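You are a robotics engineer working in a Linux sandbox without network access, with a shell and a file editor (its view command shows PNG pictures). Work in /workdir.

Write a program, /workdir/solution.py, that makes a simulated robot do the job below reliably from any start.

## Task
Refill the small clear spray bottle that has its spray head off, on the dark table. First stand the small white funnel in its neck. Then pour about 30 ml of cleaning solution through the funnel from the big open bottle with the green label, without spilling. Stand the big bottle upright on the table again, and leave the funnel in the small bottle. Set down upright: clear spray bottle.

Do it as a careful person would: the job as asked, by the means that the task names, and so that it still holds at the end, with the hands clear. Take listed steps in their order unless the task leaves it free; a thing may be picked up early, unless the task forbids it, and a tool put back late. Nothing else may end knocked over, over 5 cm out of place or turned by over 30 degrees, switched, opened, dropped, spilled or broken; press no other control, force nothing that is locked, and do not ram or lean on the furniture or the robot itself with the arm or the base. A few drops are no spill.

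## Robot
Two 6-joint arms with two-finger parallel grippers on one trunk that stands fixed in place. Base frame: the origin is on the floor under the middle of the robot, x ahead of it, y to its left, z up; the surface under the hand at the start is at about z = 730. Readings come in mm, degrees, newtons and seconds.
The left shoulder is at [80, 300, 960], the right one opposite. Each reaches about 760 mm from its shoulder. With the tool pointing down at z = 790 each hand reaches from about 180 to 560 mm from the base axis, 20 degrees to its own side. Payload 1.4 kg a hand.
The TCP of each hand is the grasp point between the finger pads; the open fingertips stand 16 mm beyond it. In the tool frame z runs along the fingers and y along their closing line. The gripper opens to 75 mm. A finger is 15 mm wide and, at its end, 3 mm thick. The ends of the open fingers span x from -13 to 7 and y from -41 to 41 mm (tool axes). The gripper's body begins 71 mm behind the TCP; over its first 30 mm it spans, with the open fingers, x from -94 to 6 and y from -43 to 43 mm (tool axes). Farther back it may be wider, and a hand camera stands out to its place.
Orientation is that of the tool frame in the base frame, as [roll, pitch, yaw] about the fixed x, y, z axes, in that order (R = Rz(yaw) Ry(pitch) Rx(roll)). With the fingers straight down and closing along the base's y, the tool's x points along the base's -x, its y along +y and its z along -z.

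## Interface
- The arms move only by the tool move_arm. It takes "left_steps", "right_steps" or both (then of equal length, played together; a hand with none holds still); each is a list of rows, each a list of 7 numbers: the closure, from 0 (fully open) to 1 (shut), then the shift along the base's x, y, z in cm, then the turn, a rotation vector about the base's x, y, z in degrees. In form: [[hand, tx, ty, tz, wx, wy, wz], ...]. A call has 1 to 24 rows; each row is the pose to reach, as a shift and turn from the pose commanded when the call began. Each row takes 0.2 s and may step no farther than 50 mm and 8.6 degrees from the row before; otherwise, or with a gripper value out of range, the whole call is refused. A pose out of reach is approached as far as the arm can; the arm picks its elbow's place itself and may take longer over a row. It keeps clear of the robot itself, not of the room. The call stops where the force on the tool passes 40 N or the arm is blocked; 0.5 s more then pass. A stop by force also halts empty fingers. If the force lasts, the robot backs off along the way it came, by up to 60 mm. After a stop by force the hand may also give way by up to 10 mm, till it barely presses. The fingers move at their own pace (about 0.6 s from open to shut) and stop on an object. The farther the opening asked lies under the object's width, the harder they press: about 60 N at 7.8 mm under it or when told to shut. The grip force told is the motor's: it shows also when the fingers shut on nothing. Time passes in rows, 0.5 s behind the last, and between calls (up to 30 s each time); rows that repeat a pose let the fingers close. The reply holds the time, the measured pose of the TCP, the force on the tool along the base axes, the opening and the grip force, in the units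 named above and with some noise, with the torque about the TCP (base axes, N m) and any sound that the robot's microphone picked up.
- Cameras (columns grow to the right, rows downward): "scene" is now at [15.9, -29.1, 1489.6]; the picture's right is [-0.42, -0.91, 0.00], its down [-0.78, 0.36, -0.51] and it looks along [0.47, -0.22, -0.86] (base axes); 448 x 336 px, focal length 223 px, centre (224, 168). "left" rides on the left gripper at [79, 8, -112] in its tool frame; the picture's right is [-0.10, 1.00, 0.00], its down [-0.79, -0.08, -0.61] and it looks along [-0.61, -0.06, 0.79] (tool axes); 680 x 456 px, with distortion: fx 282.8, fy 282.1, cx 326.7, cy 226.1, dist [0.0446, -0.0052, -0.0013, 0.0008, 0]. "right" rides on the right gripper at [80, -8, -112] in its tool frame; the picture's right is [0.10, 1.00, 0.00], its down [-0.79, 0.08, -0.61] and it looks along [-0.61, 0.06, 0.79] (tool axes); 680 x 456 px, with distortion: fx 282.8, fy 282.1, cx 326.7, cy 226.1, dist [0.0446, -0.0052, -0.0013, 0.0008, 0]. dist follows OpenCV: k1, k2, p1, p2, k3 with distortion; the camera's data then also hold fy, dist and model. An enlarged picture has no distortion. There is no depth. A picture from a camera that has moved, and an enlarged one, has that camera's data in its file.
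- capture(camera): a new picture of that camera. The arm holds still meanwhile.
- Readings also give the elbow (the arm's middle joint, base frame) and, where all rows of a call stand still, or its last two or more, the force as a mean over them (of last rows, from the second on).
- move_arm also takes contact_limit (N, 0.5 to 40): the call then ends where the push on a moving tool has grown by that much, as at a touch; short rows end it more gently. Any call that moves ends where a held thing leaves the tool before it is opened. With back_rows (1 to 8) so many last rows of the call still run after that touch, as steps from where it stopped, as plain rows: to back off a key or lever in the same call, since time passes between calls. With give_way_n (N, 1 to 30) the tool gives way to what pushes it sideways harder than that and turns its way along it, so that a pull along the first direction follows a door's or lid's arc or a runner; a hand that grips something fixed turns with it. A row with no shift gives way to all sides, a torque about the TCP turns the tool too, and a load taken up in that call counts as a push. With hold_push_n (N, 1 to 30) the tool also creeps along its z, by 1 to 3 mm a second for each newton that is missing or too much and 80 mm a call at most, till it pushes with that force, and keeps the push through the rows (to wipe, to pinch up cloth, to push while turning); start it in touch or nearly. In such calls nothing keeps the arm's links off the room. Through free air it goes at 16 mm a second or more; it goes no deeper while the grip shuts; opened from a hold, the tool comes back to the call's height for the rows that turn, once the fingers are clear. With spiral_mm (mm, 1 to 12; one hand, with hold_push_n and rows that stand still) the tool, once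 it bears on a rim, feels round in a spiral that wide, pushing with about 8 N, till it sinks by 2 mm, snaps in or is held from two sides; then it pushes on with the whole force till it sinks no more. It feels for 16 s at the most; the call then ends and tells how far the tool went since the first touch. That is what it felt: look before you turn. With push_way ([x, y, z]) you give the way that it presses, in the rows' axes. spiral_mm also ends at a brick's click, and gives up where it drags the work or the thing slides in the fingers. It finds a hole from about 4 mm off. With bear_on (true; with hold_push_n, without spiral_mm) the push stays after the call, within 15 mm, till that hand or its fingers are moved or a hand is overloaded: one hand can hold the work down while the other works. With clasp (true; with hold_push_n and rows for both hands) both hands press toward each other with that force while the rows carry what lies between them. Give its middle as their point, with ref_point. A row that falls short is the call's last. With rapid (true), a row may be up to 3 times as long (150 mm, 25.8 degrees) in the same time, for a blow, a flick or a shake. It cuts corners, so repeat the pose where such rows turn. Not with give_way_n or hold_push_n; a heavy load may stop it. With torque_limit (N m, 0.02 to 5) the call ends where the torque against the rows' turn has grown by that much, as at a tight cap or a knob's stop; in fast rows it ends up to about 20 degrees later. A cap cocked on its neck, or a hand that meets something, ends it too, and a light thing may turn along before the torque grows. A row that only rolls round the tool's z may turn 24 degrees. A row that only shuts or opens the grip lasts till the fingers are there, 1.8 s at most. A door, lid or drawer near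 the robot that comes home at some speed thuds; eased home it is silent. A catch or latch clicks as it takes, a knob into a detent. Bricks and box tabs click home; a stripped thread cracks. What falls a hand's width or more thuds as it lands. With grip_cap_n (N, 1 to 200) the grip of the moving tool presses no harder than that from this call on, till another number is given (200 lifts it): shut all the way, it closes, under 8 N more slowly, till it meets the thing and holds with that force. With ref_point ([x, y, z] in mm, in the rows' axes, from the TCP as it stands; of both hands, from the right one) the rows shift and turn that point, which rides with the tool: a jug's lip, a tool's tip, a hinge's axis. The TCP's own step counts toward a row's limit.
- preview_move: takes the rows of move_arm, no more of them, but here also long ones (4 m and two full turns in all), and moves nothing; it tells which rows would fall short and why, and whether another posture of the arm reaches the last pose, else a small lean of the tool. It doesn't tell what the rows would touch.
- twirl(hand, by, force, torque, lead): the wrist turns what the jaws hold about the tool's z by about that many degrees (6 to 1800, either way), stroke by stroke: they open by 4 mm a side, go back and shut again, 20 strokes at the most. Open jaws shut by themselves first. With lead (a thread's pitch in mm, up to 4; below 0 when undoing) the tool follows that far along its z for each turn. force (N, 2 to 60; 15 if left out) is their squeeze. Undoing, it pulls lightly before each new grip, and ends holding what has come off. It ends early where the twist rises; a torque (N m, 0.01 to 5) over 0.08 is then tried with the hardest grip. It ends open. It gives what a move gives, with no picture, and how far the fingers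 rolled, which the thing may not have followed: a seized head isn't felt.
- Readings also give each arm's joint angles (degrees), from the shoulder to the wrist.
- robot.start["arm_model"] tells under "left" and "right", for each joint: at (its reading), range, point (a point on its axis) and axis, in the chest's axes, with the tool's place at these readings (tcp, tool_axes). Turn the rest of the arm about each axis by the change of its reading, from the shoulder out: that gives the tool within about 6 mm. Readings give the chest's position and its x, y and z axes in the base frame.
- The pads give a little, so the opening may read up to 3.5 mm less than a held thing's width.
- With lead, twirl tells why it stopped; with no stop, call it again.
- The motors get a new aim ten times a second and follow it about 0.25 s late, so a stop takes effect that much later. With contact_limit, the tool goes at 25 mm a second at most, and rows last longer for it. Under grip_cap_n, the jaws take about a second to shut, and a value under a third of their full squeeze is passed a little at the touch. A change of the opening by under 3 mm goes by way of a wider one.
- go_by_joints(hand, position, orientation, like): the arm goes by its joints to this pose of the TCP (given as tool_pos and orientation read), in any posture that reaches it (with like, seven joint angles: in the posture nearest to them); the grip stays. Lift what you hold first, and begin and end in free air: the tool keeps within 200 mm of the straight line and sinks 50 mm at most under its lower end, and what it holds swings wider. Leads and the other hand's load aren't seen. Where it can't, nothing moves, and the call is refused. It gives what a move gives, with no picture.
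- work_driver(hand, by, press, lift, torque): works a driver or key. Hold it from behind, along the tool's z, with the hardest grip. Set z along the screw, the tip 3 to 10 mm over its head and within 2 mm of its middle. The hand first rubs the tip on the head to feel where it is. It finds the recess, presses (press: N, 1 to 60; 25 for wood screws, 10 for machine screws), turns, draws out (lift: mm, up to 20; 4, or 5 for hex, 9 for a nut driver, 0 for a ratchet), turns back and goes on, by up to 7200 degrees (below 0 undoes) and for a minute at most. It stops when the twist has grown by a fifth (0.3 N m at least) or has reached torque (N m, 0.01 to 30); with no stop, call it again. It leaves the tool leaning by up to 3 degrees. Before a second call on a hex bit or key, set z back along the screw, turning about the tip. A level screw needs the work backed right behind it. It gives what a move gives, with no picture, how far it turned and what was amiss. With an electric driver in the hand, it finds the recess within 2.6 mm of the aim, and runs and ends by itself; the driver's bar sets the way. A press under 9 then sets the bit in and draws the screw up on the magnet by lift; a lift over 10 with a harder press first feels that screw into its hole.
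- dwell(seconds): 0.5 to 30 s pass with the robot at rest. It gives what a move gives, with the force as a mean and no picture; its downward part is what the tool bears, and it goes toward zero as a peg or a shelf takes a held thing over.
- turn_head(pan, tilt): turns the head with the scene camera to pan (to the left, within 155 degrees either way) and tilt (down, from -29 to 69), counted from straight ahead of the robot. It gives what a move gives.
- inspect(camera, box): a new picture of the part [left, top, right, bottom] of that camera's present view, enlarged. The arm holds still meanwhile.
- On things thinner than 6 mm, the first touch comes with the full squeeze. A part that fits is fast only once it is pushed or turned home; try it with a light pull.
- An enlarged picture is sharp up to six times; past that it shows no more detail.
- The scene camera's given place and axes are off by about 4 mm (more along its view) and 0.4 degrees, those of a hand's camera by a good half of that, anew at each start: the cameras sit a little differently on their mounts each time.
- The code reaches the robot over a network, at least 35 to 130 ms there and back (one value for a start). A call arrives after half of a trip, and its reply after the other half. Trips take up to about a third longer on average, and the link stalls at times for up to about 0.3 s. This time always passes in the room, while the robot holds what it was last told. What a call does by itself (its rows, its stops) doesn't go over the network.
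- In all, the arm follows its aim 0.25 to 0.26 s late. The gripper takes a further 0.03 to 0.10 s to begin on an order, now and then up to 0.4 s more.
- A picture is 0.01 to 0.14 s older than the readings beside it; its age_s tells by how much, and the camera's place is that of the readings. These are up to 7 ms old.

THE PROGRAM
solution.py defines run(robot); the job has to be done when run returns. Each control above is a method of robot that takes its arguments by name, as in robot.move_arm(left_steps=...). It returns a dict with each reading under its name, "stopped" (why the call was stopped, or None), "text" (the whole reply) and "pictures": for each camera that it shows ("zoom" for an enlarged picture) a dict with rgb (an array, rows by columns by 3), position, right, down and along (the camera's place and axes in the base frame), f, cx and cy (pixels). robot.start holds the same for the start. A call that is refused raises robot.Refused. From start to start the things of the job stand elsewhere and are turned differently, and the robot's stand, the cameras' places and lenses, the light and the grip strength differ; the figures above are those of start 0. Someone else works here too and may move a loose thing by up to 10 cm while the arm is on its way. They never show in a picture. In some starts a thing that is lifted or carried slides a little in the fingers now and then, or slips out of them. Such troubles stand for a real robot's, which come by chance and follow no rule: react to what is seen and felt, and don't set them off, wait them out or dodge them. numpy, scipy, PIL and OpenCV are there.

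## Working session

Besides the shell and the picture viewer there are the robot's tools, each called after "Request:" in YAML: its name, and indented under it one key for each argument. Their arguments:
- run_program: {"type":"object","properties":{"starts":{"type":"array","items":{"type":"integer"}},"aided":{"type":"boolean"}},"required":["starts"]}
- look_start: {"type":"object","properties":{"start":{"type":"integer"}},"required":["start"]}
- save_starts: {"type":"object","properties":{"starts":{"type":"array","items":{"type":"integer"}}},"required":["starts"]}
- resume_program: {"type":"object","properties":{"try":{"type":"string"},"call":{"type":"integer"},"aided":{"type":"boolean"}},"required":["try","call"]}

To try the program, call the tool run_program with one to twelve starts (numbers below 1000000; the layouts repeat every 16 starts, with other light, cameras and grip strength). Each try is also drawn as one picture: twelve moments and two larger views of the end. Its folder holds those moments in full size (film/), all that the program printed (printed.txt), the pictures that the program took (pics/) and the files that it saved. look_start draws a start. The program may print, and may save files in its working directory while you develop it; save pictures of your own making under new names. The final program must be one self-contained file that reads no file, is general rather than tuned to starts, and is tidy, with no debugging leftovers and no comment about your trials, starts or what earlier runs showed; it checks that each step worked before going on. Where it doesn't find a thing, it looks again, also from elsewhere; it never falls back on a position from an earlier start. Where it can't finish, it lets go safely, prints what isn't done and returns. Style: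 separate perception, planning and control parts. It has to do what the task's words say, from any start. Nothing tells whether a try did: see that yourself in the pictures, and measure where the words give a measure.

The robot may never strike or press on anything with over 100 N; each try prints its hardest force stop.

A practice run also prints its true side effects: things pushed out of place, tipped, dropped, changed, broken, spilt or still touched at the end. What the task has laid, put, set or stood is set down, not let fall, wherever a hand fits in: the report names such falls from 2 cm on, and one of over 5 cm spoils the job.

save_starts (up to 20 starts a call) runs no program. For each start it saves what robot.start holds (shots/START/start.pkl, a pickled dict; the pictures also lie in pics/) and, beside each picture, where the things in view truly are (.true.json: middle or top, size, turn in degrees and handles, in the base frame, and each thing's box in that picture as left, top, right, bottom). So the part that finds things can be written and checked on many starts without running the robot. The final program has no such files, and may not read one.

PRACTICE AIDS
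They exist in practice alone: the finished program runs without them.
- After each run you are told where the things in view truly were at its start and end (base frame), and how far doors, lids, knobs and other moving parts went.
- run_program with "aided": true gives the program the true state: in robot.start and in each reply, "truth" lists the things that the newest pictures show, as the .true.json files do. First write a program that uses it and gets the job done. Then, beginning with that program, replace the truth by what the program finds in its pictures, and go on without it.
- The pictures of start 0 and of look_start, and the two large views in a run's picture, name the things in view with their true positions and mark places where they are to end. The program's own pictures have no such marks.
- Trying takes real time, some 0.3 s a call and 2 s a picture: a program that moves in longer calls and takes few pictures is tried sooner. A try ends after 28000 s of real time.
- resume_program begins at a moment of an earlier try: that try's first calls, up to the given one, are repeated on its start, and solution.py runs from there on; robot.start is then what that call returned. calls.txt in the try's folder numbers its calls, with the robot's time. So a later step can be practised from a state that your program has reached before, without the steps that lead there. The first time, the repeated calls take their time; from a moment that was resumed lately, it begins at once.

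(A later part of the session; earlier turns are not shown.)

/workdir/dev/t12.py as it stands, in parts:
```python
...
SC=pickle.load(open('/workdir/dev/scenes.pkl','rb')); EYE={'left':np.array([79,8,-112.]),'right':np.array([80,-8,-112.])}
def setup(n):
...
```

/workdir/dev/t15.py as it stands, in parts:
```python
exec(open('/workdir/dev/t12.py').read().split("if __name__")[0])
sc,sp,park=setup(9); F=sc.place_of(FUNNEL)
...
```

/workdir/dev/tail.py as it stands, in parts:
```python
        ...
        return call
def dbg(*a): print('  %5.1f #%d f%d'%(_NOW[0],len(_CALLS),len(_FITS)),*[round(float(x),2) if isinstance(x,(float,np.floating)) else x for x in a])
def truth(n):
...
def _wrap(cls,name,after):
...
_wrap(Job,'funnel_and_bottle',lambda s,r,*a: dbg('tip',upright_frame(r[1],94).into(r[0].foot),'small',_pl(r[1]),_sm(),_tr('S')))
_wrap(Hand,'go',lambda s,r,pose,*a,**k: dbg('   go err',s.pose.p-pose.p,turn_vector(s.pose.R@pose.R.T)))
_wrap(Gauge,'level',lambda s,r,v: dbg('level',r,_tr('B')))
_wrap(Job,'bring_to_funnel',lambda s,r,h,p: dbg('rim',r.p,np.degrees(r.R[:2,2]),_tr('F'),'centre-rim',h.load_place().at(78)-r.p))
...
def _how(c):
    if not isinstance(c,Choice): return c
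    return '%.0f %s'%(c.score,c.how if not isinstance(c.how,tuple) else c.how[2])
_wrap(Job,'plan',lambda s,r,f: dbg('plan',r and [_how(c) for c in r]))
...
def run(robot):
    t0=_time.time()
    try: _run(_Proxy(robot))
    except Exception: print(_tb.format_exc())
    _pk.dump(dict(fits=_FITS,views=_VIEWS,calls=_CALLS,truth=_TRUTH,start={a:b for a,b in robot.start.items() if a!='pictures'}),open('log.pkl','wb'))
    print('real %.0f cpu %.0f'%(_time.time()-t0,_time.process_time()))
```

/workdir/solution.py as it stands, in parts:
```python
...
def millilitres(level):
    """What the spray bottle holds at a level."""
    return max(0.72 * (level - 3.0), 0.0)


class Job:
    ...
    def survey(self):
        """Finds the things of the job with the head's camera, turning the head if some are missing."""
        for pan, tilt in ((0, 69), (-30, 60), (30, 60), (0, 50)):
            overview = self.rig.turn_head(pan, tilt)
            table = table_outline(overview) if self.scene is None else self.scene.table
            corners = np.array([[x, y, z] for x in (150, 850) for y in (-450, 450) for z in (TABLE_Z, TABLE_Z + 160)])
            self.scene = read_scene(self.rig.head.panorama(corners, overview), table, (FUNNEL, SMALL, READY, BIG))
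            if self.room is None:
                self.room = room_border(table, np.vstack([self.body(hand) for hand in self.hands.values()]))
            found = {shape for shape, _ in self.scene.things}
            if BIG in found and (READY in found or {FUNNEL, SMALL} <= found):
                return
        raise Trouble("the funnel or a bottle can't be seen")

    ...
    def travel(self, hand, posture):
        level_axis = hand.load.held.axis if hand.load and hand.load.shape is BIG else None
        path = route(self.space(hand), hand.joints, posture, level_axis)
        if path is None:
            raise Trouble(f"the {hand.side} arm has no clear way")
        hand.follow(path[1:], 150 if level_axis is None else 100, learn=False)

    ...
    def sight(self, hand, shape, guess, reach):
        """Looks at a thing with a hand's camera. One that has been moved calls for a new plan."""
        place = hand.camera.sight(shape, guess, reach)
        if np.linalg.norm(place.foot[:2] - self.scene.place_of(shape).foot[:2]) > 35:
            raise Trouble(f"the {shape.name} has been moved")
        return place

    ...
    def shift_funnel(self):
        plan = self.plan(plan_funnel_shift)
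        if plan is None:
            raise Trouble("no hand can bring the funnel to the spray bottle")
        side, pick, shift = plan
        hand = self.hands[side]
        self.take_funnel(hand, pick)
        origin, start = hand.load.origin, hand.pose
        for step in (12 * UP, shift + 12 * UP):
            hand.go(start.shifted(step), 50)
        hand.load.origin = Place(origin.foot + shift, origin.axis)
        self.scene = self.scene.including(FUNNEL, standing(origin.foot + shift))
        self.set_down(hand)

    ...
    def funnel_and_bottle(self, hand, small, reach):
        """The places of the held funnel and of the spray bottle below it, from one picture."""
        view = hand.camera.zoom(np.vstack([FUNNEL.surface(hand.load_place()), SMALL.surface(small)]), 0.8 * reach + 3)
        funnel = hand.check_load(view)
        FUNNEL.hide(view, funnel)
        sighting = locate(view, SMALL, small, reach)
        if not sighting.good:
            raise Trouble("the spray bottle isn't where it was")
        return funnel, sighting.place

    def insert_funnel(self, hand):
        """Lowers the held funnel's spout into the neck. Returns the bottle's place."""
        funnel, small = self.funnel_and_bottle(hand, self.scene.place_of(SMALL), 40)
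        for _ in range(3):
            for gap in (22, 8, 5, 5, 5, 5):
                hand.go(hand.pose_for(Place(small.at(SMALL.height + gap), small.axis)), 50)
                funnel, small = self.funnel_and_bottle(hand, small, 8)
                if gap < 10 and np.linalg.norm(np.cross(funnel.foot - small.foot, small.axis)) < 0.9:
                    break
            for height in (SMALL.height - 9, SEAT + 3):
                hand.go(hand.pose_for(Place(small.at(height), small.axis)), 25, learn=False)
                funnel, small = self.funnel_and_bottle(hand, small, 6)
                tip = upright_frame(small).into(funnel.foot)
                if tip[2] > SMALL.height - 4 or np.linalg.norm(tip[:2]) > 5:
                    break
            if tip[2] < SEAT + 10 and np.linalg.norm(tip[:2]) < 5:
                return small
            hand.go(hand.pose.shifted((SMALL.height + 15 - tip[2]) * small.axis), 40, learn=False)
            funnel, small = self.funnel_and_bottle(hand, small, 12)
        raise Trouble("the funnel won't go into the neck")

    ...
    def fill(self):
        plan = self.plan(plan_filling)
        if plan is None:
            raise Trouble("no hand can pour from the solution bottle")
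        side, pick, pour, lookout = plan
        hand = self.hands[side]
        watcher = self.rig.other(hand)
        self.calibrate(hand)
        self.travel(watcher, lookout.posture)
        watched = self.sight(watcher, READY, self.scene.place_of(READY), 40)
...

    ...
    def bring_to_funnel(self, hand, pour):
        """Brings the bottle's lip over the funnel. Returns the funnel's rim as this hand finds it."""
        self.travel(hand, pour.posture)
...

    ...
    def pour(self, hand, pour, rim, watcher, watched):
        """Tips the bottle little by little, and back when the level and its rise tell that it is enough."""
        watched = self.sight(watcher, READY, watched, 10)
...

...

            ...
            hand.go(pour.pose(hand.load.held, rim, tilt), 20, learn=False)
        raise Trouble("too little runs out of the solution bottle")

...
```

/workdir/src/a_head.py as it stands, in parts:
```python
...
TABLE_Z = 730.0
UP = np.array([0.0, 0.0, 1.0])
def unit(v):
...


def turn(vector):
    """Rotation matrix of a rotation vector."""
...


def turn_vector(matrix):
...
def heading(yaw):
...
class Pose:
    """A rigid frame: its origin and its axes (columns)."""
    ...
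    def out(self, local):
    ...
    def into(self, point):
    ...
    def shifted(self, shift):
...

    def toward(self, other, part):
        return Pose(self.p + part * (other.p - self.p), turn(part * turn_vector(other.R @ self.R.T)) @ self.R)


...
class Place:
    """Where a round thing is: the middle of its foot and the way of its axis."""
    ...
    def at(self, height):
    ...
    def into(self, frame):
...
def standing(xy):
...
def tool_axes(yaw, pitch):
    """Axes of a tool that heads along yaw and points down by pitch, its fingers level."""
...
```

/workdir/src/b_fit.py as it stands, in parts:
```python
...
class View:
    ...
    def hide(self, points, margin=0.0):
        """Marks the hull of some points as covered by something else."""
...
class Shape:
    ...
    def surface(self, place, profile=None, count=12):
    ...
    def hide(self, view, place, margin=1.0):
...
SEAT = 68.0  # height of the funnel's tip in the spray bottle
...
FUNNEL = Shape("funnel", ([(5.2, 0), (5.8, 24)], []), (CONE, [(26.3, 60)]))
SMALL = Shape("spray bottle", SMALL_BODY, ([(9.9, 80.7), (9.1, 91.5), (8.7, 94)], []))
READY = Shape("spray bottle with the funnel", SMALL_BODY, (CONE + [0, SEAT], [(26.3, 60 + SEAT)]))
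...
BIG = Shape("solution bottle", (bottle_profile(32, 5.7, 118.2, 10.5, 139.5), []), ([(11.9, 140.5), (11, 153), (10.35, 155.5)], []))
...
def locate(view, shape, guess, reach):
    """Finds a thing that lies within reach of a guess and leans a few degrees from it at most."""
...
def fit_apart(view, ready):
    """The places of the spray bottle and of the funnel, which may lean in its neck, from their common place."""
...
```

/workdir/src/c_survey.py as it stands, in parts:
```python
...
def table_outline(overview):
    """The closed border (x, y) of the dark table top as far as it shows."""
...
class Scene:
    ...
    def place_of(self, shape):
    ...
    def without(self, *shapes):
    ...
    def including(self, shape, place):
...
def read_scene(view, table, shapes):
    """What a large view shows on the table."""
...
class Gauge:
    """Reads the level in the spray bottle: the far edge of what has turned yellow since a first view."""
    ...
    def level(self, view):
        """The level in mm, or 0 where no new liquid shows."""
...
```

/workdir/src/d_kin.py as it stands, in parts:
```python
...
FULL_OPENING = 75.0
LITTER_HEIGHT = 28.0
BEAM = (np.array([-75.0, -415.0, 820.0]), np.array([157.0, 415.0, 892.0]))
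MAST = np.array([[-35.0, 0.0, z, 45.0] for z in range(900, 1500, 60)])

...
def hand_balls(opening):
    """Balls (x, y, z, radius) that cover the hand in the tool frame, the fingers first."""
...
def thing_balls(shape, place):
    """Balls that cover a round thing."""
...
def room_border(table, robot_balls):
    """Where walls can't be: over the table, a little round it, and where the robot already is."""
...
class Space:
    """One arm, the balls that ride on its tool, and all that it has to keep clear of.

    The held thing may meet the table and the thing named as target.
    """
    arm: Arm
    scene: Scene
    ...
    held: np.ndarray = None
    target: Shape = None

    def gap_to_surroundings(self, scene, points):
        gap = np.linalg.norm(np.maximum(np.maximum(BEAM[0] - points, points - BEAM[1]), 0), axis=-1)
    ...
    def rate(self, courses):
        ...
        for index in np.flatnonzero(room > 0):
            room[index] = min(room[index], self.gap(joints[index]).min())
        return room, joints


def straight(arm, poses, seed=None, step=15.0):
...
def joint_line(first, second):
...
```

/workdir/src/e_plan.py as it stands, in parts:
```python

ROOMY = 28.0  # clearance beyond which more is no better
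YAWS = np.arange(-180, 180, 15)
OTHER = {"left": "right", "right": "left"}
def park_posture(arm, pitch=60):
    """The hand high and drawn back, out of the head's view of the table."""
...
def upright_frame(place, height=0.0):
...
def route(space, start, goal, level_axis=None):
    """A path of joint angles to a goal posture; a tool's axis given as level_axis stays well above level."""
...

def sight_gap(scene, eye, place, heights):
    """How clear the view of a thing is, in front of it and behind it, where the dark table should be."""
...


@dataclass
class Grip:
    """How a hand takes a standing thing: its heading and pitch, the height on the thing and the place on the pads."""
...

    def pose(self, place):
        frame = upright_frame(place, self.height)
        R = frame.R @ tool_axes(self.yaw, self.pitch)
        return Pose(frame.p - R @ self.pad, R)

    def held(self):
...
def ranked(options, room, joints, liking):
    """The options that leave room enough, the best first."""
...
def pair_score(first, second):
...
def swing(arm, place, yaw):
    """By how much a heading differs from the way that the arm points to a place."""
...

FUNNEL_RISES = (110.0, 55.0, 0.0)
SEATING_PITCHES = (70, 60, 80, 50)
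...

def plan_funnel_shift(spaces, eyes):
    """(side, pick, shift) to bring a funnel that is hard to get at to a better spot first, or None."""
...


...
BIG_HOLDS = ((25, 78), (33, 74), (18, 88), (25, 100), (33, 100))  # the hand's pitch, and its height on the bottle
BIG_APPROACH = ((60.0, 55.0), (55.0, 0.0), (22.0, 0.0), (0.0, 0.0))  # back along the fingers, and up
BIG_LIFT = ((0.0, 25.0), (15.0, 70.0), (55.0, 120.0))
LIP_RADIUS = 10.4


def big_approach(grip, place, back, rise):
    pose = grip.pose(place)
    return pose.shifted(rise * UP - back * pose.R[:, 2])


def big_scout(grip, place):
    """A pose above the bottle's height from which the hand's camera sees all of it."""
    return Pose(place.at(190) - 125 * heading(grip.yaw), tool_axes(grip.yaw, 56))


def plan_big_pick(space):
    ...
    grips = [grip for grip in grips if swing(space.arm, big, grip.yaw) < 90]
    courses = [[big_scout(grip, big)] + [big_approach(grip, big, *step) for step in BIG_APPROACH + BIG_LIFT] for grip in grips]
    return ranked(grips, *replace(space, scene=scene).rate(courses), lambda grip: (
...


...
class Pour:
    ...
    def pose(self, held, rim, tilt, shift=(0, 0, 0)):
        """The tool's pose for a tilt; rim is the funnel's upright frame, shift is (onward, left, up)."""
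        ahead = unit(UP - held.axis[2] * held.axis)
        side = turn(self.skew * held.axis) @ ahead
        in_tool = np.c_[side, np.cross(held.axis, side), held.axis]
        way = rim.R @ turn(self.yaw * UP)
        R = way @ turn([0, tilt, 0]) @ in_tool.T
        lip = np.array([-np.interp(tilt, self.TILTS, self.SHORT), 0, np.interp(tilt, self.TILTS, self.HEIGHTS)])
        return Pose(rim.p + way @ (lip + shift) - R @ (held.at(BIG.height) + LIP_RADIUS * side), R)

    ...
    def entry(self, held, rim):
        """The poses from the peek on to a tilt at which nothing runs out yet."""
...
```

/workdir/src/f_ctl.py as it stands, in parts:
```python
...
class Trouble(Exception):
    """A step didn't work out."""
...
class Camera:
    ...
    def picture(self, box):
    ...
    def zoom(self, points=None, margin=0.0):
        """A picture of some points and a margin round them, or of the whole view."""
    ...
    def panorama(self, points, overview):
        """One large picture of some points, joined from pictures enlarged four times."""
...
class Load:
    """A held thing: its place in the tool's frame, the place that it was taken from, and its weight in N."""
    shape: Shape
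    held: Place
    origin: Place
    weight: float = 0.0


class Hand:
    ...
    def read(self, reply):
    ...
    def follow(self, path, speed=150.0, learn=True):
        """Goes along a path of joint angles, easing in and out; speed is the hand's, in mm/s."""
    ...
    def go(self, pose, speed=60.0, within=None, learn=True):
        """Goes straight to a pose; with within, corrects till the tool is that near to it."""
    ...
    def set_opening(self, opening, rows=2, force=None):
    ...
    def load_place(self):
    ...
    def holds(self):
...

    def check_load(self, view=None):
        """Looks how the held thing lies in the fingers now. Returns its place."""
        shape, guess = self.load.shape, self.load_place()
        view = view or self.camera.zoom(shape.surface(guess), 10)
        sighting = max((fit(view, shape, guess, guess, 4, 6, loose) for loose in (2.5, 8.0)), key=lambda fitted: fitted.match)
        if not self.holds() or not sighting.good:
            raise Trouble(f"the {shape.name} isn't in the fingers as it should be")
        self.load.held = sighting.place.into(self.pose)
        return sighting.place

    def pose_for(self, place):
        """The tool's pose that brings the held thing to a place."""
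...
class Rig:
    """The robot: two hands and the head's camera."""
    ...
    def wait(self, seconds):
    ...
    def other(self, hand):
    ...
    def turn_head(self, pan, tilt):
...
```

```bash
cd /workdir; ls runs/019_start8 runs/019_start8/pics | head -40; cat dev/t12.py; cat dev/sf.py; cat dev/vis.py
```

```text
runs/019_start8:
calls.txt
film
film.png
log.pkl
pics
printed.txt
solution.py

runs/019_start8/pics:
198_zoom.json
198_zoom.png
200_zoom.json
200_zoom.png
201_zoom.json
201_zoom.png
202_zoom.json
202_zoom.png
203_zoom.json
203_zoom.png
204_zoom.json
204_zoom.png
205_zoom.json
205_zoom.png
206_zoom.json
206_zoom.png
207_zoom.json
207_zoom.png
208_zoom.json
208_zoom.png
209_zoom.json
209_zoom.png
210_zoom.json
210_zoom.png
211_zoom.json
211_zoom.png
212_zoom.json
212_zoom.png
215_zoom.json
215_zoom.png
exec(open('/workdir/dev/vis.py').read())
SC=pickle.load(open('/workdir/dev/scenes.pkl','rb')); EYE={'left':np.array([79,8,-112.]),'right':np.array([80,-8,-112.])}
def setup(n):
    d=SC[n]; sc=Scene(d['table'],[(SH[a],Place(b,UP)) for a,b in d['things']],d['litter'])
    arms={s:Arm(d['start'],s) for s in EYE}; park={s:park_posture(arms[s]) for s in EYE}
    body={s:arms[s].body(park[s],hand_balls(75)) for s in EYE}; room=room_border(sc.table,np.vstack(list(body.values())))
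    return sc,{s:Space(arms[s],sc,room,body[OTHER[s]],hand_balls(75)) for s in EYE},park
def g(c):
    h=c.how
    return '%.0f(y%.0f %s)'%(c.score,h.yaw,'k%d'%h.skew if hasattr(h,'skew') else 'p%d h%d'%(h.pitch,h.height))
def report(sc,sp):
    t0=time.time(); p=plan_seating(sp,EYE)
    if p: o='%s %s %s'%(p[0],g(p[1]),g(p[2]))
    else:
        p=plan_funnel_shift(sp,EYE); o='SHIFT %s %s %s'%(p[0],g(p[1]),p[2]) if p else 'NONE'
    t1=time.time(); sc2=sc.without(FUNNEL,SMALL).including(READY,sc.place_of(SMALL))
    p=plan_filling({s:replace(sp[s],scene=sc2) for s in EYE},EYE)
    if p:
        e=p[3].how[2]-sc2.place_of(READY).at(40); o+=' | %s %s %s L%.0f az%.0f el%.0f d%.0f'%(p[0],g(p[1]),g(p[2]),p[3].score,yaw_of(e),90-angle_between(e,UP),np.linalg.norm(e))
    else: o+=' | NONE'
    return o+' %.0fs %.0fs'%(t1-t0,time.time()-t1)
if __name__=='__main__':
  for n in [int(a) for a in sys.argv[1:]] or sorted(SC):
    sc,sp,park=setup(n); print(n,report(sc,sp),flush=True)
# sf.py run cols width idx...  : show fits (idx) or views (vN)
exec(open('/workdir/dev/vis.py').read())
L=loadlog(sys.argv[1]); ims=[]
for a in sys.argv[4:]:
    if a[0]=='v':
        v=getview(L,int(a[1:])); v.hidden[:]=0; ims.append(draw(v,[],1.3,a+' t%.0f'%L['views'][int(a[1:])]['t']))
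    else: ims+=showfits(L,[int(a)])
mont(ims,int(sys.argv[2]),int(sys.argv[3]))
import json,pickle,glob,os,sys,time
exec(''.join(open(f).read() for f in sorted(glob.glob('/workdir/src/[a-y]_*.py'))))
np.set_printoptions(suppress=True,precision=2,linewidth=200)
def loadpic(f):
    p=json.load(open(f[:-4]+'.json')); p['rgb']=cv2.imread(f)[:,:,::-1]; return p
def draw(view,items,gain=1.6,label=''):
    im=np.clip(view.rgb[:,:,::-1]*gain,0,255).astype('u1').copy()
    im[view.hidden>0]=im[view.hidden>0]//2+np.uint8([40,0,0])
    for shape,place,col in items:
        P,N=shape.outline(view,place)
        for u in view.project(P):
            if np.abs(u).max()<3000: cv2.circle(im,(int(u[0]*16),int(u[1]*16)),14,col,-1,cv2.LINE_AA,4)
    cv2.putText(im,label,(3,14),0,0.5,(0,255,255),1)
    return im
def mont(ims,cols,w=600,out='/workdir/dev/m.png'):
    h=int(max(i.shape[0]*w/i.shape[1] for i in ims)); r=[]
    for i in ims:
        i=cv2.resize(i,(w,int(i.shape[0]*w/i.shape[1])),interpolation=cv2.INTER_AREA if i.shape[1]>w else cv2.INTER_CUBIC); r.append(np.pad(i,((0,h-i.shape[0]),(0,0),(0,0))))
    while len(r)%cols: r.append(np.zeros_like(r[0]))
    cv2.imwrite(out,np.vstack([np.hstack(r[i:i+cols]) for i in range(0,len(r),cols)]))
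SH={s.name:s for s in list(globals().values()) if isinstance(s,Shape)}
def loadlog(run):
    a=str(run).split(':'); d=glob.glob(f'/workdir/runs/{int(a[0]):03d}_start'+(a[1] if a[1:] else '*'))[0]; return pickle.load(open(d+'/log.pkl','rb'))
def getview(L,i,hidden=None):
    d=L['views'][i]; R=d['R']
    v=View(dict(rgb=cv2.imdecode(d['jpg'],1)[:,:,::-1],position=d['p'],right=R[:,0],down=R[:,1],along=R[:,2],f=d['f'],cx=d['centre'][0]+.5,cy=d['centre'][1]+.5))
    v.hidden=cv2.imdecode(d['hidden'] if hidden is None else hidden,0); return v
def fitshape(F):
    if F['shape']=='fingertips':
        s=Fingertips.__new__(Fingertips); s.points=F['tips']; s.place=Place(s.points.mean(0),UP); return s
    return SH[F['shape']]
def showfits(L,idx,gain=1.5):
    ims=[]
    for i in idx:
        F=L['fits'][i]; v=getview(L,F['view'],F['hidden'])
        ims.append(draw(v,[(fitshape(F),Place(F['foot'],F['axis']),(0,0,255))],gain,'f%d v%d t%.0f seen %.2f match %.2f'%(i,F['view'],L['views'][F['view']]['t'],F['seen'],F['match'])))
    return ims
```

```bash
cd /workdir; cat > dev/t16.py <<'E'
__name__='x'
exec(open('/workdir/dev/t12.py').read())
for h,b,p in ((190,125,56),(175,150,46),(175,175,48),(185,165,52),(165,140,42)):
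    big_scout=lambda grip,place: Pose(place.at(h)-b*heading(grip.yaw),tool_axes(grip.yaw,p))
    o=[]
    for n in sorted(SC):
        sc,sp,park=setup(n); sc2=sc.without(FUNNEL,SMALL).including(READY,sc.place_of(SMALL))
        side='left' if n%16 in(3,12) else 'right'
        c=plan_big_pick(replace(sp[side],scene=sc2)); o.append('%d:%s'%(n%16,'%.0f/%d'%(c[0].score,c[0].how.height) if c else '-'))
    print(h,b,p,' '.join(o),flush=True)
E
OMP_NUM_THREADS=1 timeout 560 python3 dev/t16.py
```

```text
190 125 56 0:24/74 1:19/100 2:- 3:26/74 4:- 5:24/74 6:26/74 7:25/74 8:26/74 9:26/74 10:19/74 11:-1/100 12:26/74 14:21/74 15:21/74
175 150 46 0:24/74 1:19/100 2:21/78 3:26/74 4:21/78 5:24/74 6:26/74 7:25/74 8:26/74 9:26/74 10:17/74 11:1/100 12:26/74 14:21/74 15:21/74
175 175 48 0:24/74 1:19/100 2:21/78 3:25/74 4:21/78 5:24/74 6:26/74 7:25/74 8:26/74 9:26/74 10:14/74 11:1/100 12:26/74 14:21/74 15:21/74
185 165 52 0:24/74 1:19/100 2:21/78 3:26/74 4:21/78 5:24/74 6:26/74 7:25/74 8:26/74 9:26/74 10:14/74 11:1/100 12:26/74 14:21/74 15:21/74
165 140 42 0:24/74 1:19/100 2:21/78 3:25/74 4:21/78 5:24/74 6:26/74 7:25/74 8:26/74 9:26/74 10:19/74 11:1/100 12:26/74 14:21/74 15:21/74
```

```bash
cd /workdir; cp -r src dev/src_v1; python3 - <<'E'
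import re
def sub(f,a,b,n=1):
    s=open(f).read(); assert a in s,(f,a); open(f,'w').write(s.replace(a,b) if n==0 else s.replace(a,b,n))
P='src/e_plan.py'
sub(P,'''    def pose(self, place):
        frame = upright_frame(place, self.height)
        R = frame.R @ tool_axes(self.yaw, self.pitch)
        return Pose(frame.p - R @ self.pad, R)
''','''    def pose(self, place, back=0.0, rise=0.0):
        """The tool's pose on the thing, or so far back along the fingers and above it."""
        frame = upright_frame(place, self.height + rise)
        R = frame.R @ tool_axes(self.yaw, self.pitch)
        return Pose(frame.p - R @ self.pad - back * R[:, 2], R)
''')
sub(P,'''@dataclass
class Choice:''','''def held_axes(held):
    """The axes of a held thing in the tool's frame: ahead, along the fingers' closing line, and its own."""
    ahead = unit(np.cross([0, 1, 0], held.axis))
    return np.c_[ahead, np.cross(held.axis, ahead), held.axis]


def carrying_pose(held, place, yaw):
    """The pose of a tool that heads along yaw and has a held thing at a place."""
    R = upright_frame(place).R @ turn(yaw * UP) @ held_axes(held).T
    return Pose(place.foot - R @ held.foot, R)


@dataclass
class Choice:''')
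s=open(P).read()
a=s.index('FUNNEL_RISES = ('); b=s.index('def plan_funnel_shift')
s=s[:a]+'''FUNNEL_APPROACH = ((0.0, 110.0), (0.0, 55.0), (0.0, 22.0), (0.0, 0.0))  # back along the fingers, and up
SEATING_PITCHES = (70, 60, 80, 50)


def plan_funnel_pick(space, eye, pitches):
    scene, funnel = space.scene.without(FUNNEL), space.scene.place_of(FUNNEL)
    grips = [Grip(yaw, pitch, 57.0 if pitch < 90 else 61.0, (-4, 0, 0)) for pitch in pitches for yaw in YAWS]
    courses = [[grip.pose(funnel, *step) for step in FUNNEL_APPROACH] for grip in grips]
    return ranked(grips, *replace(space, scene=scene).rate(courses), lambda grip: (
        sight_gap(scene, grip.pose(funnel).out(eye), funnel, (10, 57))
        - 0.25 * abs(grip.pitch - 68) - 0.04 * swing(space.arm, funnel, grip.yaw)))


def plan_funnel_seating(space, eye, held):
    """Headings from which a held funnel goes into the neck while the hand's camera sees its spout."""
    if held_axes(held)[2, 0] < 0.05:
        return []
    scene, small = space.scene.without(FUNNEL, SMALL), space.scene.place_of(SMALL)
    tips = [Place(small.at(height), small.axis) for height in (SMALL.height + 45, SEAT)]
    courses = [[carrying_pose(held, tip, yaw) for tip in tips] for yaw in YAWS]
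    return ranked(YAWS, *replace(space, scene=scene).rate(courses), lambda yaw: (
        sight_gap(scene, carrying_pose(held, tips[0], yaw).out(eye), small, (10, 50, 94)) - 0.04 * swing(space.arm, small, yaw)))


def plan_seating(spaces, eyes):
    """(side, pick, seating) to bring the funnel straight to the spray bottle, or None."""
    plans = [(side, pick, seating) for side, space in spaces.items() for pitch in SEATING_PITCHES
             for pick in plan_funnel_pick(space, eyes[side], [pitch])[:1]
             for seating in plan_funnel_seating(space, eyes[side], pick.how.held())[:1]]
    return max(plans, key=lambda plan: pair_score(*plan[1:]), default=None)


'''+s[b:]
open(P,'w').write(s)
sub(P,'''def big_approach(grip, place, back, rise):
    pose = grip.pose(place)
    return pose.shifted(rise * UP - back * pose.R[:, 2])


''','')
sub(P,'Pose(place.at(190) - 125 * heading(grip.yaw), tool_axes(grip.yaw, 56))','Pose(place.at(175) - 150 * heading(grip.yaw), tool_axes(grip.yaw, 46))')
sub(P,'big_approach(grip, big, *step)','grip.pose(big, *step)')
sub(P,'''        ahead = unit(UP - held.axis[2] * held.axis)
        side = turn(self.skew * held.axis) @ ahead
        in_tool = np.c_[side, np.cross(held.axis, side), held.axis]
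''','''        in_tool = held_axes(held) @ turn(self.skew * UP)
''')
sub(P,'LIP_RADIUS * side), R)','LIP_RADIUS * in_tool[:, 0]), R)')
sub(P,'  # back along the fingers, and up\nBIG_LIFT','\nBIG_LIFT')
sub(P,'''def sight_gap(''','''def way_out(space, pose):
    """A pose a little back or up from one among the things, where the hand has most room."""
    ways = [UP] if space.held is not None else [-pose.R[:, 2], unit(UP - pose.R[:, 2]), UP]
    courses = [[pose.shifted(distance * way) for distance in (45, 65)] for way in ways]
    return courses[np.argmax(space.rate(courses)[0])][-1]


def sight_gap(''')
K='src/d_kin.py'
sub(K,'''    The held thing may meet the table and the thing named as target.
''','''    The held thing may meet the table and the thing named as target.
    Shunned poses are those in which something has gone wrong.
''')
sub(K,'''    target: Shape = None
''','''    target: Shape = None
    shunned: tuple = ()
''')
sub(K,'''            room[index] = min(room[index], self.gap(joints[index]).min())
''','''            room[index] = min(room[index], self.gap(joints[index]).min())
            if any(pose.near(other, 60, 20) for other in self.shunned for pose in courses[index]):
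                room[index] = min(room[index], np.clip(room[index], 15, ROOMY) - 8)
''')
sub(K,'''LITTER_HEIGHT = 28.0
''','''LITTER_HEIGHT = 28.0
ROOMY = 28.0  # clearance beyond which more is no better
''')
sub(P,'''ROOMY = 28.0  # clearance beyond which more is no better
''','')
sub('src/a_head.py','''    def toward(self, other, part):''','''    def near(self, other, distance, angle):
        return np.linalg.norm(self.p - other.p) < distance and np.linalg.norm(turn_vector(self.R @ other.R.T)) < angle

    def toward(self, other, part):''')
C='src/f_ctl.py'
sub(C,'''    """A held thing: its place in the tool's frame, the place that it was taken from, and its weight in N."""
    shape: Shape
    held: Place
    origin: Place
    weight: float = 0.0
''','''    """A held thing: its place in the tool's frame and its weight in N.

    It goes back to its origin by the poses of way_back, the last first, and by the posture above.
    """
    shape: Shape
    held: Place
    origin: Place
    above: np.ndarray
    way_back: tuple = ()
    weight: float = 0.0
''')
sub(C,'''    def check_load(self, view=None):
        """Looks how the held thing lies in the fingers now. Returns its place."""
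''','''    def check_load(self, view=None, strict=True):
        """Looks how the held thing lies in the fingers now. Returns its place. Unless strict, it need only be felt."""
''')
sub(C,'''        if not self.holds() or not sighting.good:
            raise Trouble(f"the {shape.name} isn't in the fingers as it should be")
        self.load.held = sighting.place.into(self.pose)
        return sighting.place
''','''        if not self.holds() or (strict and not sighting.good):
            raise Trouble(f"the {shape.name} isn't in the fingers as it should be")
        if sighting.good:
            self.load.held = sighting.place.into(self.pose)
        return self.load_place()
''')
E
cat > src/g_job.py <<'E'


# ======================================================================================
# The job
# ======================================================================================

WANTED_ML, ENOUGH_ML = 30.0, 26.0
FLOW = 3.0  # ml a second; a thinner stream may run down the bottle's outside
AFTERFLOW = 1.4  # seconds for which the stream goes on after the last look
FUNNEL_FORCE, BIG_FORCE = 12.0, 50.0
BIG_WEIGHT = 2.4
ATTEMPTS = 12


def millilitres(level):
    """What the spray bottle holds at a level."""
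    return max(0.72 * (level - 3.0), 0.0)


class Job:
    def __init__(self, robot):
        self.robot, self.rig = robot, Rig(robot)
        self.hands = self.rig.hands
        self.scene = self.room = None
        self.shunned = ()
        self.doubt = 20.0  # how far the head and a hand may disagree on a place
        self.poured = 0.0

    # ---- Looking round and getting about ----

    def raise_hands(self):
        for hand in self.hands.values():
            if hand.pose.p[2] < TABLE_Z + 220:
                hand.go(hand.pose.shifted(50 * UP), 150, learn=False)
            hand.follow(joint_line(hand.joints, park_posture(hand.arm))[1:], learn=False)

    def survey(self):
        """Finds the things of the job with the head's camera, turning the head if some are missing."""
        held = {hand.load.shape for hand in self.hands.values() if hand.load}
        for pan, tilt in ((0, 69), (-30, 60), (30, 60), (0, 50)):
            overview = self.rig.turn_head(pan, tilt)
            table = table_outline(overview) if self.scene is None else self.scene.table
            corners = np.array([[x, y, z] for x in (150, 850) for y in (-450, 450) for z in (TABLE_Z, TABLE_Z + 160)])
            shapes = [shape for shape in (FUNNEL, SMALL, READY, BIG) if shape not in held]
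            self.scene = read_scene(self.rig.head.panorama(corners, overview), table, shapes)
            if self.room is None:
                self.room = room_border(table, np.vstack([self.body(hand) for hand in self.hands.values()]))
            found = {shape for shape, _ in self.scene.things} | held
            if BIG in found and (READY in found or {FUNNEL, SMALL} <= found):
                return
        raise Trouble("the funnel or a bottle can't be seen")

    def holder(self):
        return next((hand for hand in self.hands.values() if hand.load), None)

    def body(self, hand):
        return hand.arm.body(hand.joints, hand_balls(hand.opening))

    def space(self, hand):
        space = Space(hand.arm, self.scene, self.room, self.body(self.rig.other(hand)), hand_balls(hand.opening), shunned=self.shunned)
        if hand.load is None:
            return space
        return replace(space, scene=self.scene.without(hand.load.shape), held=thing_balls(hand.load.shape, hand.load.held))

    def plan(self, planner):
        return planner({side: self.space(hand) for side, hand in self.hands.items()},
                       {side: hand.camera.mount.p for side, hand in self.hands.items()})

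    def travel(self, hand, posture):
        level_axis = hand.load.held.axis if hand.load and hand.load.shape is BIG else None
        path = route(self.space(hand), hand.joints, posture, level_axis)
        if path is None:
            raise Trouble(f"the {hand.side} arm has no clear way")
        hand.follow(path[1:], 150 if level_axis is None else 100, learn=False)

    def parked(self, hand):
        return np.abs(hand.joints - park_posture(hand.arm)).max() < 4

    def calibrate(self, hand):
        for pitch in (33, 20):
            if not hand.camera.calibrated:
                self.travel(hand, park_posture(hand.arm, pitch))
                hand.camera.calibrate()

    def sight(self, hand, shape, guess, reach):
        """Looks at a thing with a hand's camera. One that has been moved calls for a new plan."""
        place = hand.camera.sight(shape, guess, reach)
        if np.linalg.norm(place.foot[:2] - self.scene.place_of(shape).foot[:2]) > self.doubt:
            self.doubt += 8
            raise Trouble(f"the {shape.name} seems to have been moved")
        return place

    # ---- Taking and letting go ----

    def approach(self, hand, shape, pick, steps, within):
        """Brings the open fingers round a thing, going on to the next step only when in line with it."""
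        self.calibrate(hand)
        self.travel(hand, pick.posture)
        place, stage = self.sight(hand, shape, self.scene.place_of(shape), 40), 0
        for count in range(len(steps) + 6):
            hand.go(pick.how.pose(place, *steps[stage]), 70, learn=count > 0)
            place = self.sight(hand, shape, place, 10)
            miss = np.abs(hand.pose.into(pick.how.pose(place, *steps[stage]).p))
            if stage + 1 == len(steps) and np.all(miss < np.array(within) * max(1 + 0.3 * (count - len(steps)), 1)):
                return place
            if stage + 1 < len(steps) and miss[1] < (9 if stage == 0 else 3.5) and miss.max() < 20:
                stage += 1
        raise Trouble(f"the fingers can't be brought round the {shape.name}")

    def grasp(self, hand, shape, place, force, above):
        hand.set_opening(2 * shape.radius + 5, 2, force)
        hand.set_opening(2 * shape.radius - 14, 6)
        hand.load = Load(shape, place.into(hand.pose), place, above)
        hand.check_load(strict=shape is FUNNEL)

    def release(self, hand):
        width, hand.load = 2 * hand.load.shape.radius, None
        hand.set_opening(min(width + 16, FULL_OPENING), 5)
        self.draw_back(hand)

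    def draw_back(self, hand):
        hand.go(way_out(self.space(hand), hand.pose), 50, learn=False)

    def put_back(self, hand):
        load = hand.load
        while load.way_back:
            hand.go(load.way_back[-1], 60, learn=False)
            load.way_back = load.way_back[:-1]
        if np.linalg.norm(hand.load_place().foot - load.origin.foot) > 60:
            self.travel(hand, load.above)
        self.set_down(hand)

    def set_down(self, hand):
        """Stands the held thing on its origin, lets go and draws back."""
        load = hand.load
        for gap in (40, 10, -1):
            if gap < 0 or (hand.check_load(strict=False).foot - load.origin.foot) @ load.origin.axis > gap:
                hand.go(hand.pose_for(Place(load.origin.at(gap), load.origin.axis)), 60 if gap > 0 else 20)
        load.weight = 0.0
        hand.go(hand.pose.shifted(-2 * UP), 20, learn=False)
        self.release(hand)

    def clear_hands(self):
        """Stands the big bottle back if it is held, and takes both hands out of the head's view."""
        for hand in sorted(self.hands.values(), key=lambda hand: (hand.load is None, hand.pose.p[2])):
            if hand.load and not hand.holds():
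                print(f"The {hand.load.shape.name} has slipped out of the fingers.")
                hand.load = None
            if hand.load and hand.load.shape is BIG:
                self.put_back(hand)
            if hand.load is None and hand.opening < FULL_OPENING - 3:
                hand.set_opening(FULL_OPENING)
            if hand.pose.p[2] < TABLE_Z + 190 and self.space(hand).gap(hand.joints[None])[0] < 50:
                self.draw_back(hand)
            if not self.parked(hand):
                self.travel(hand, park_posture(hand.arm))

    # ---- The funnel ----

    def seat_funnel(self):
        hand = self.holder()
        if hand is None:
            plan = self.plan(plan_seating)
            if plan is None:
                return self.shift_funnel()
            hand = self.take_funnel(*plan[:2])
            for rise, speed in ((25, 40), (65, 90)):
                hand.go(hand.pose.shifted(rise * UP), speed, learn=False)
        seatings = plan_funnel_seating(self.space(hand), hand.camera.mount.p, hand.load.held)
        if not seatings:
            return self.put_back(hand)
        self.travel(hand, seatings[0].posture)
        self.insert_funnel(hand)
        self.scene = self.scene.without(FUNNEL, SMALL).including(READY, self.scene.place_of(SMALL))
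        self.release(hand)

    def shift_funnel(self):
        plan = self.plan(plan_funnel_shift)
        if plan is None:
            raise Trouble("no hand can bring the funnel to the spray bottle")
        hand, shift = self.take_funnel(*plan[:2]), plan[2]
        origin, start = hand.load.origin, hand.pose
        for step in (12 * UP, shift + 12 * UP):
            hand.go(start.shifted(step), 50)
        hand.load.origin = Place(origin.foot + shift, origin.axis)
        self.scene = self.scene.including(FUNNEL, standing(origin.foot + shift))
        self.set_down(hand)

    def take_funnel(self, side, pick):
        hand = self.hands[side]
        funnel = self.approach(hand, FUNNEL, pick, FUNNEL_APPROACH[1:], (2.5, 1.0, 2.5))
        self.grasp(hand, FUNNEL, funnel, FUNNEL_FORCE, pick.posture)
        return hand

    def funnel_and_bottle(self, hand, small, reach):
        """The places of the held funnel and of the spray bottle below it, from one picture."""
        view = hand.camera.zoom(np.vstack([FUNNEL.surface(hand.load_place()), SMALL.surface(small)]), 0.8 * reach + 3)
        funnel = hand.check_load(view)
        FUNNEL.hide(view, funnel)
        sighting = locate(view, SMALL, small, reach)
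        if not sighting.good:
            raise Trouble("the spray bottle isn't where it was")
        return funnel, sighting.place

    def insert_funnel(self, hand):
        """Lowers the held funnel's spout into the neck."""
        funnel, small = self.funnel_and_bottle(hand, self.scene.place_of(SMALL), 40)
        for _ in range(3):
            for gap in (22, 8, 5, 5, 5, 5):
                hand.go(hand.pose_for(Place(small.at(SMALL.height + gap), small.axis)), 50)
                funnel, small = self.funnel_and_bottle(hand, small, 8)
                if gap < 10 and np.linalg.norm(np.cross(funnel.foot - small.foot, small.axis)) < 0.9:
                    break
            for height in (SMALL.height - 9, SEAT + 3):
                hand.go(hand.pose_for(Place(small.at(height), small.axis)), 25, learn=False)
                funnel, small = self.funnel_and_bottle(hand, small, 6)
                tip = upright_frame(small).into(funnel.foot)
                if tip[2] > SMALL.height - 4 or np.linalg.norm(tip[:2]) > 5:
                    break
            if tip[2] < SEAT + 10 and np.linalg.norm(tip[:2]) < 5:
                return
            hand.go(hand.pose.shifted((SMALL.height + 15 - tip[2]) * small.axis), 40, learn=False)
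            funnel, small = self.funnel_and_bottle(hand, small, 12)
        raise Trouble("the funnel won't go into the neck")

    # ---- The pour ----

    def fill(self):
        plan = self.plan(plan_filling)
        if plan is None:
            raise Trouble("no hand can pour from the solution bottle")
        side, pick, pour, lookout = plan
        hand = self.hands[side]
        watcher = self.rig.other(hand)
        self.calibrate(hand)
        self.travel(watcher, lookout.posture)
        watched = watcher.camera.sight(READY, self.scene.place_of(READY), 40)
        self.take_big(hand, pick)
        rim = self.bring_to_funnel(hand, pour)
        self.pour(hand, pour.how, rim, self.gauge(watcher, watched))
        self.put_back(hand)

    def take_big(self, hand, pick):
        big = self.approach(hand, BIG, pick, BIG_APPROACH, (4.0, 1.5, 3.0))
        self.grasp(hand, BIG, big, BIG_FORCE, pick.last_posture)
        hand.load.weight = BIG_WEIGHT
        for step, speed in zip(BIG_LIFT, (30, 70, 90)):
            hand.go(pick.how.pose(big, *step), speed)
        hand.check_load(strict=False)

    def bring_to_funnel(self, hand, pour):
        """Brings the bottle's lip over the funnel. Returns the funnel's rim as this hand finds it."""
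        self.travel(hand, pour.posture)
        load, ready, reach = hand.load, self.scene.place_of(READY), 40
        for _ in range(3):
            big = hand.check_load()
            view = hand.camera.zoom(READY.surface(ready), 0.8 * reach + 3)
            BIG.hide(view, big, 2.0)
            sighting = locate(view, READY, ready, reach)
            if not sighting.good:
                raise Trouble("the spray bottle isn't where it was")
            ready, reach = sighting.place, 10
            bottle, funnel = fit_apart(view, ready)
            rim = Pose(funnel.at(READY.height), upright_frame(bottle).R)
            peek = pour.how.peek(load.held, rim)
            if np.linalg.norm(peek.p - hand.pose.p) < 6:
                break
            hand.go(peek, 50)
        for pose in pour.how.entry(load.held, rim):
            load.way_back += (hand.pose,)
            hand.go(pose, 60)
        hand.check_load(strict=False)
        return rim

    def gauge(self, watcher, watched):
        """A function that measures the spray bottle's content, which has to stand where it was watched."""
        ready = watcher.camera.sight(READY, watched, 10)
        if np.linalg.norm(ready.at(64) - watched.at(64)) > 6:
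            raise Trouble("the spray bottle has been moved")
        points = np.vstack([READY.surface(ready), ready.at(165)])
        first = watcher.camera.zoom(points, 8)
        gauge = Gauge(first, fit_apart(first, ready)[0])
        return lambda: millilitres(gauge.level(watcher.camera.zoom(points, 8)))

    def pour(self, hand, pour, rim, content):
        """Tips the bottle little by little, and back when the level and its rise tell that it is enough."""
        tilt = 70.0
        for _ in range(3):
            marks = [(self.rig.time, self.poured)]
            while tilt < 92:
                (then, before), (now, amount) = marks[max(len(marks) - 3, 0)], marks[-1]
                rate = (amount - before) / max(now - then, 0.5)
                if amount + AFTERFLOW * rate >= WANTED_ML:
                    break
                tilt += np.clip(0.3 + 0.2 * (FLOW - rate), 0, 0.7) if amount > marks[0][1] else 1.0
                hand.go(pour.pose(hand.load.held, rim, tilt), 30, learn=tilt < 76)
                self.poured = max(self.poured, content())
                marks.append((self.rig.time, self.poured))
            hand.go(pour.pose(hand.load.held, rim, tilt - 9), 150, learn=False)
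            self.rig.wait(3.0)
            self.poured = content() or self.poured
            if self.poured >= ENOUGH_ML:
                return
            tilt -= 3.0
        raise Trouble("too little runs out of the solution bottle")

    # ---- The whole ----

    def undone(self):
        """What is still to be done, as far as is known."""
        seated = self.scene is not None and self.scene.place_of(READY) is not None
        standing_up = self.scene is not None and self.scene.place_of(BIG) is not None and self.holder() is None
        checks = ((seated, "the funnel isn't seen in the spray bottle"),
                  (self.poured >= ENOUGH_ML, f"only {self.poured:.0f} ml have been poured"),
                  (standing_up, "the solution bottle isn't seen standing free on the table"))
        return [text for done, text in checks if not done]

    def next_step(self):
        """Looks round and does the next thing. Returns whether all is done."""
        if self.room is None:
            self.raise_hands()
        else:
            self.clear_hands()
        self.survey()
        if self.scene.place_of(READY) is None:
            self.seat_funnel()
        elif self.poured < ENOUGH_ML:
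            self.fill()
        else:
            return True
        return False

    def let_go(self):
        hand = self.holder()
        if hand and hand.holds():
            self.put_back(hand)
        if self.room is not None:
            self.clear_hands()
        return True

    def persist(self, action, attempts):
        """Repeats an action till it tells that it is through. Returns whether it got there."""
        for _ in range(attempts):
            try:
                if action():
                    return True
            except (Trouble, self.robot.Refused) as trouble:
                print(f"Trouble: {trouble}.")
                self.shunned += tuple(hand.pose for hand in self.hands.values())
        return False


def run(robot):
    job = Job(robot)
    if job.persist(job.next_step, ATTEMPTS):
        print(f"Done: the funnel stands in the spray bottle, which holds about {job.poured:.0f} ml.")
    else:
        job.persist(job.let_go, 3)
        print(f"Not done: {'; '.join(job.undone()) or 'the end could not be checked'}.")
E
sed -i 's/^_wrap(Hand,.check_load.,lambda s,r,\*a:/_wrap(Hand,"check_load",lambda s,r,*a,**k:/' dev/tail.py
python3 - <<'E'
s=open('/workdir/dev/tail.py').read()
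s=s.replace("""_wrap(Hand,'go',lambda s,r,pose,*a,**k: dbg('   go err',s.pose.p-pose.p,turn_vector(s.pose.R@pose.R.T)))
""","""_wrap(Hand,'go',lambda s,r,pose,*a,**k: np.linalg.norm(s.pose.p-pose.p)>7 and dbg('   go err',s.pose.p-pose.p,turn_vector(s.pose.R@pose.R.T)))
""")
s=s.replace("""'%.0f %s'%(c.score,c.how if not isinstance(c.how,tuple) else c.how[2])""","""'%.0f %s'%(c.score,str(c.how if not isinstance(c.how,tuple) else c.how[2]).replace('np.int64',''))""")
# full log to a file, short one to the screen
s=s.replace("def dbg(*a): print('  %5.1f #%d f%d'%(_NOW[0],len(_CALLS),len(_FITS)),*[round(float(x),2) if isinstance(x,(float,np.floating)) else x for x in a])",
"""_LOG=[]; _print=print
def print(*a): _LOG.append(' '.join(map(str,a))); _print(*a)
def dbg(*a): _LOG.append(' '.join(map(str,['%5.1f #%d f%d v%d'%(_NOW[0],len(_CALLS),len(_FITS),len(_VIEWS))]+[round(float(x),2) if isinstance(x,(float,np.floating)) else x for x in a])))""")
s=s.replace("    print('real %.0f cpu %.0f'","    open('log.txt','w').write('\\n'.join(_LOG)+'\\n')\n    print('real %.0f cpu %.0f'")
open('/workdir/dev/tail.py','w').write(s)
s=open('/workdir/dev/t12.py').read()
s=s.replace("    h=c.how\n","    h=c.how\n    if not hasattr(h,'yaw'): return '%.0f(y%.0f)'%(c.score,h)\n")
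open('/workdir/dev/t12.py','w').write(s)
E
dev/build.sh; (OMP_NUM_THREADS=1 python3 dev/t12.py $(python3 -c "
import pickle;k=sorted(pickle.load(open('dev/scenes.pkl','rb')));print(*k[:8])") > /tmp/a.txt 2>&1 &  OMP_NUM_THREADS=1 python3 dev/t12.py $(python3 -c "
import pickle;k=sorted(pickle.load(open('dev/scenes.pkl','rb')));print(*k[8:])") > /tmp/b.txt 2>&1; wait); cat /tmp/a.txt /tmp/b.txt
```

```text
1715 solution.py
0 right 27(y30 p70 h57) 28(y45) | left 21(y-35 p25 h78) 26(y-105 k-15) L28 az-90 el20 d270 1s 10s
1 right 24(y105 p70 h57) 28(y15) | right 19(y25 p33 h100) 22(y45 k15) L30 az105 el20 d340 2s 8s
2 right 27(y60 p70 h57) 28(y30) | right 21(y0 p25 h78) 26(y-60 k-15) L28 az75 el20 d420 2s 6s
3 left 27(y-15 p70 h57) 26(y15) | left 21(y5 p25 h78) 22(y0 k30) L29 az-120 el20 d340 1s 6s
4 right 27(y45 p70 h57) 28(y0) | right 21(y5 p25 h78) 26(y-45 k-15) L23 az90 el20 d420 2s 8s
5 right 25(y15 p80 h57) 18(y75) | right 19(y-45 p25 h78) 22(y15 k30) L19 az135 el28 d520 1s 7s
6 right 24(y60 p80 h57) 27(y0) | right 20(y10 p33 h100) 18(y90 k15) L27 az90 el28 d420 2s 8s
7 right 27(y75 p70 h57) 28(y30) | right 20(y25 p25 h100) 26(y-60 k-15) L32 az75 el20 d340 1s 7s
8 right 27(y75 p70 h57) 28(y30) | right 21(y10 p25 h78) 26(y-60 k-15) L29 az90 el20 d420 2s 7s
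9 SHIFT right 4(y15 p110 h61) [ 60.62 -35.     0.  ] | right 21(y5 p25 h78) 26(y-90 k-15) L29 az135 el20 d340 5s 7s
10 right 26(y30 p60 h57) 28(y0) | right 12(y20 p25 h100) 21(y-60 k-30) L26 az150 el20 d520 1s 7s
11 right 23(y30 p50 h57) 28(y30) | right 1(y-20 p25 h100) 9(y-60 k-45) L30 az90 el20 d420 1s 6s
12 left 27(y-15 p70 h57) 28(y-30) | left 21(y0 p25 h78) 22(y15 k30) L30 az-120 el20 d420 2s 9s
14 right 25(y75 p70 h57) 28(y15) | right 20(y-20 p25 h78) 22(y-30 k-30) L26 az90 el20 d420 1s 6s
15 right 27(y15 p70 h57) 28(y-15) | right 20(y-25 p25 h78) 26(y-105 k-15) L21 az105 el20 d420 2s 8s
```

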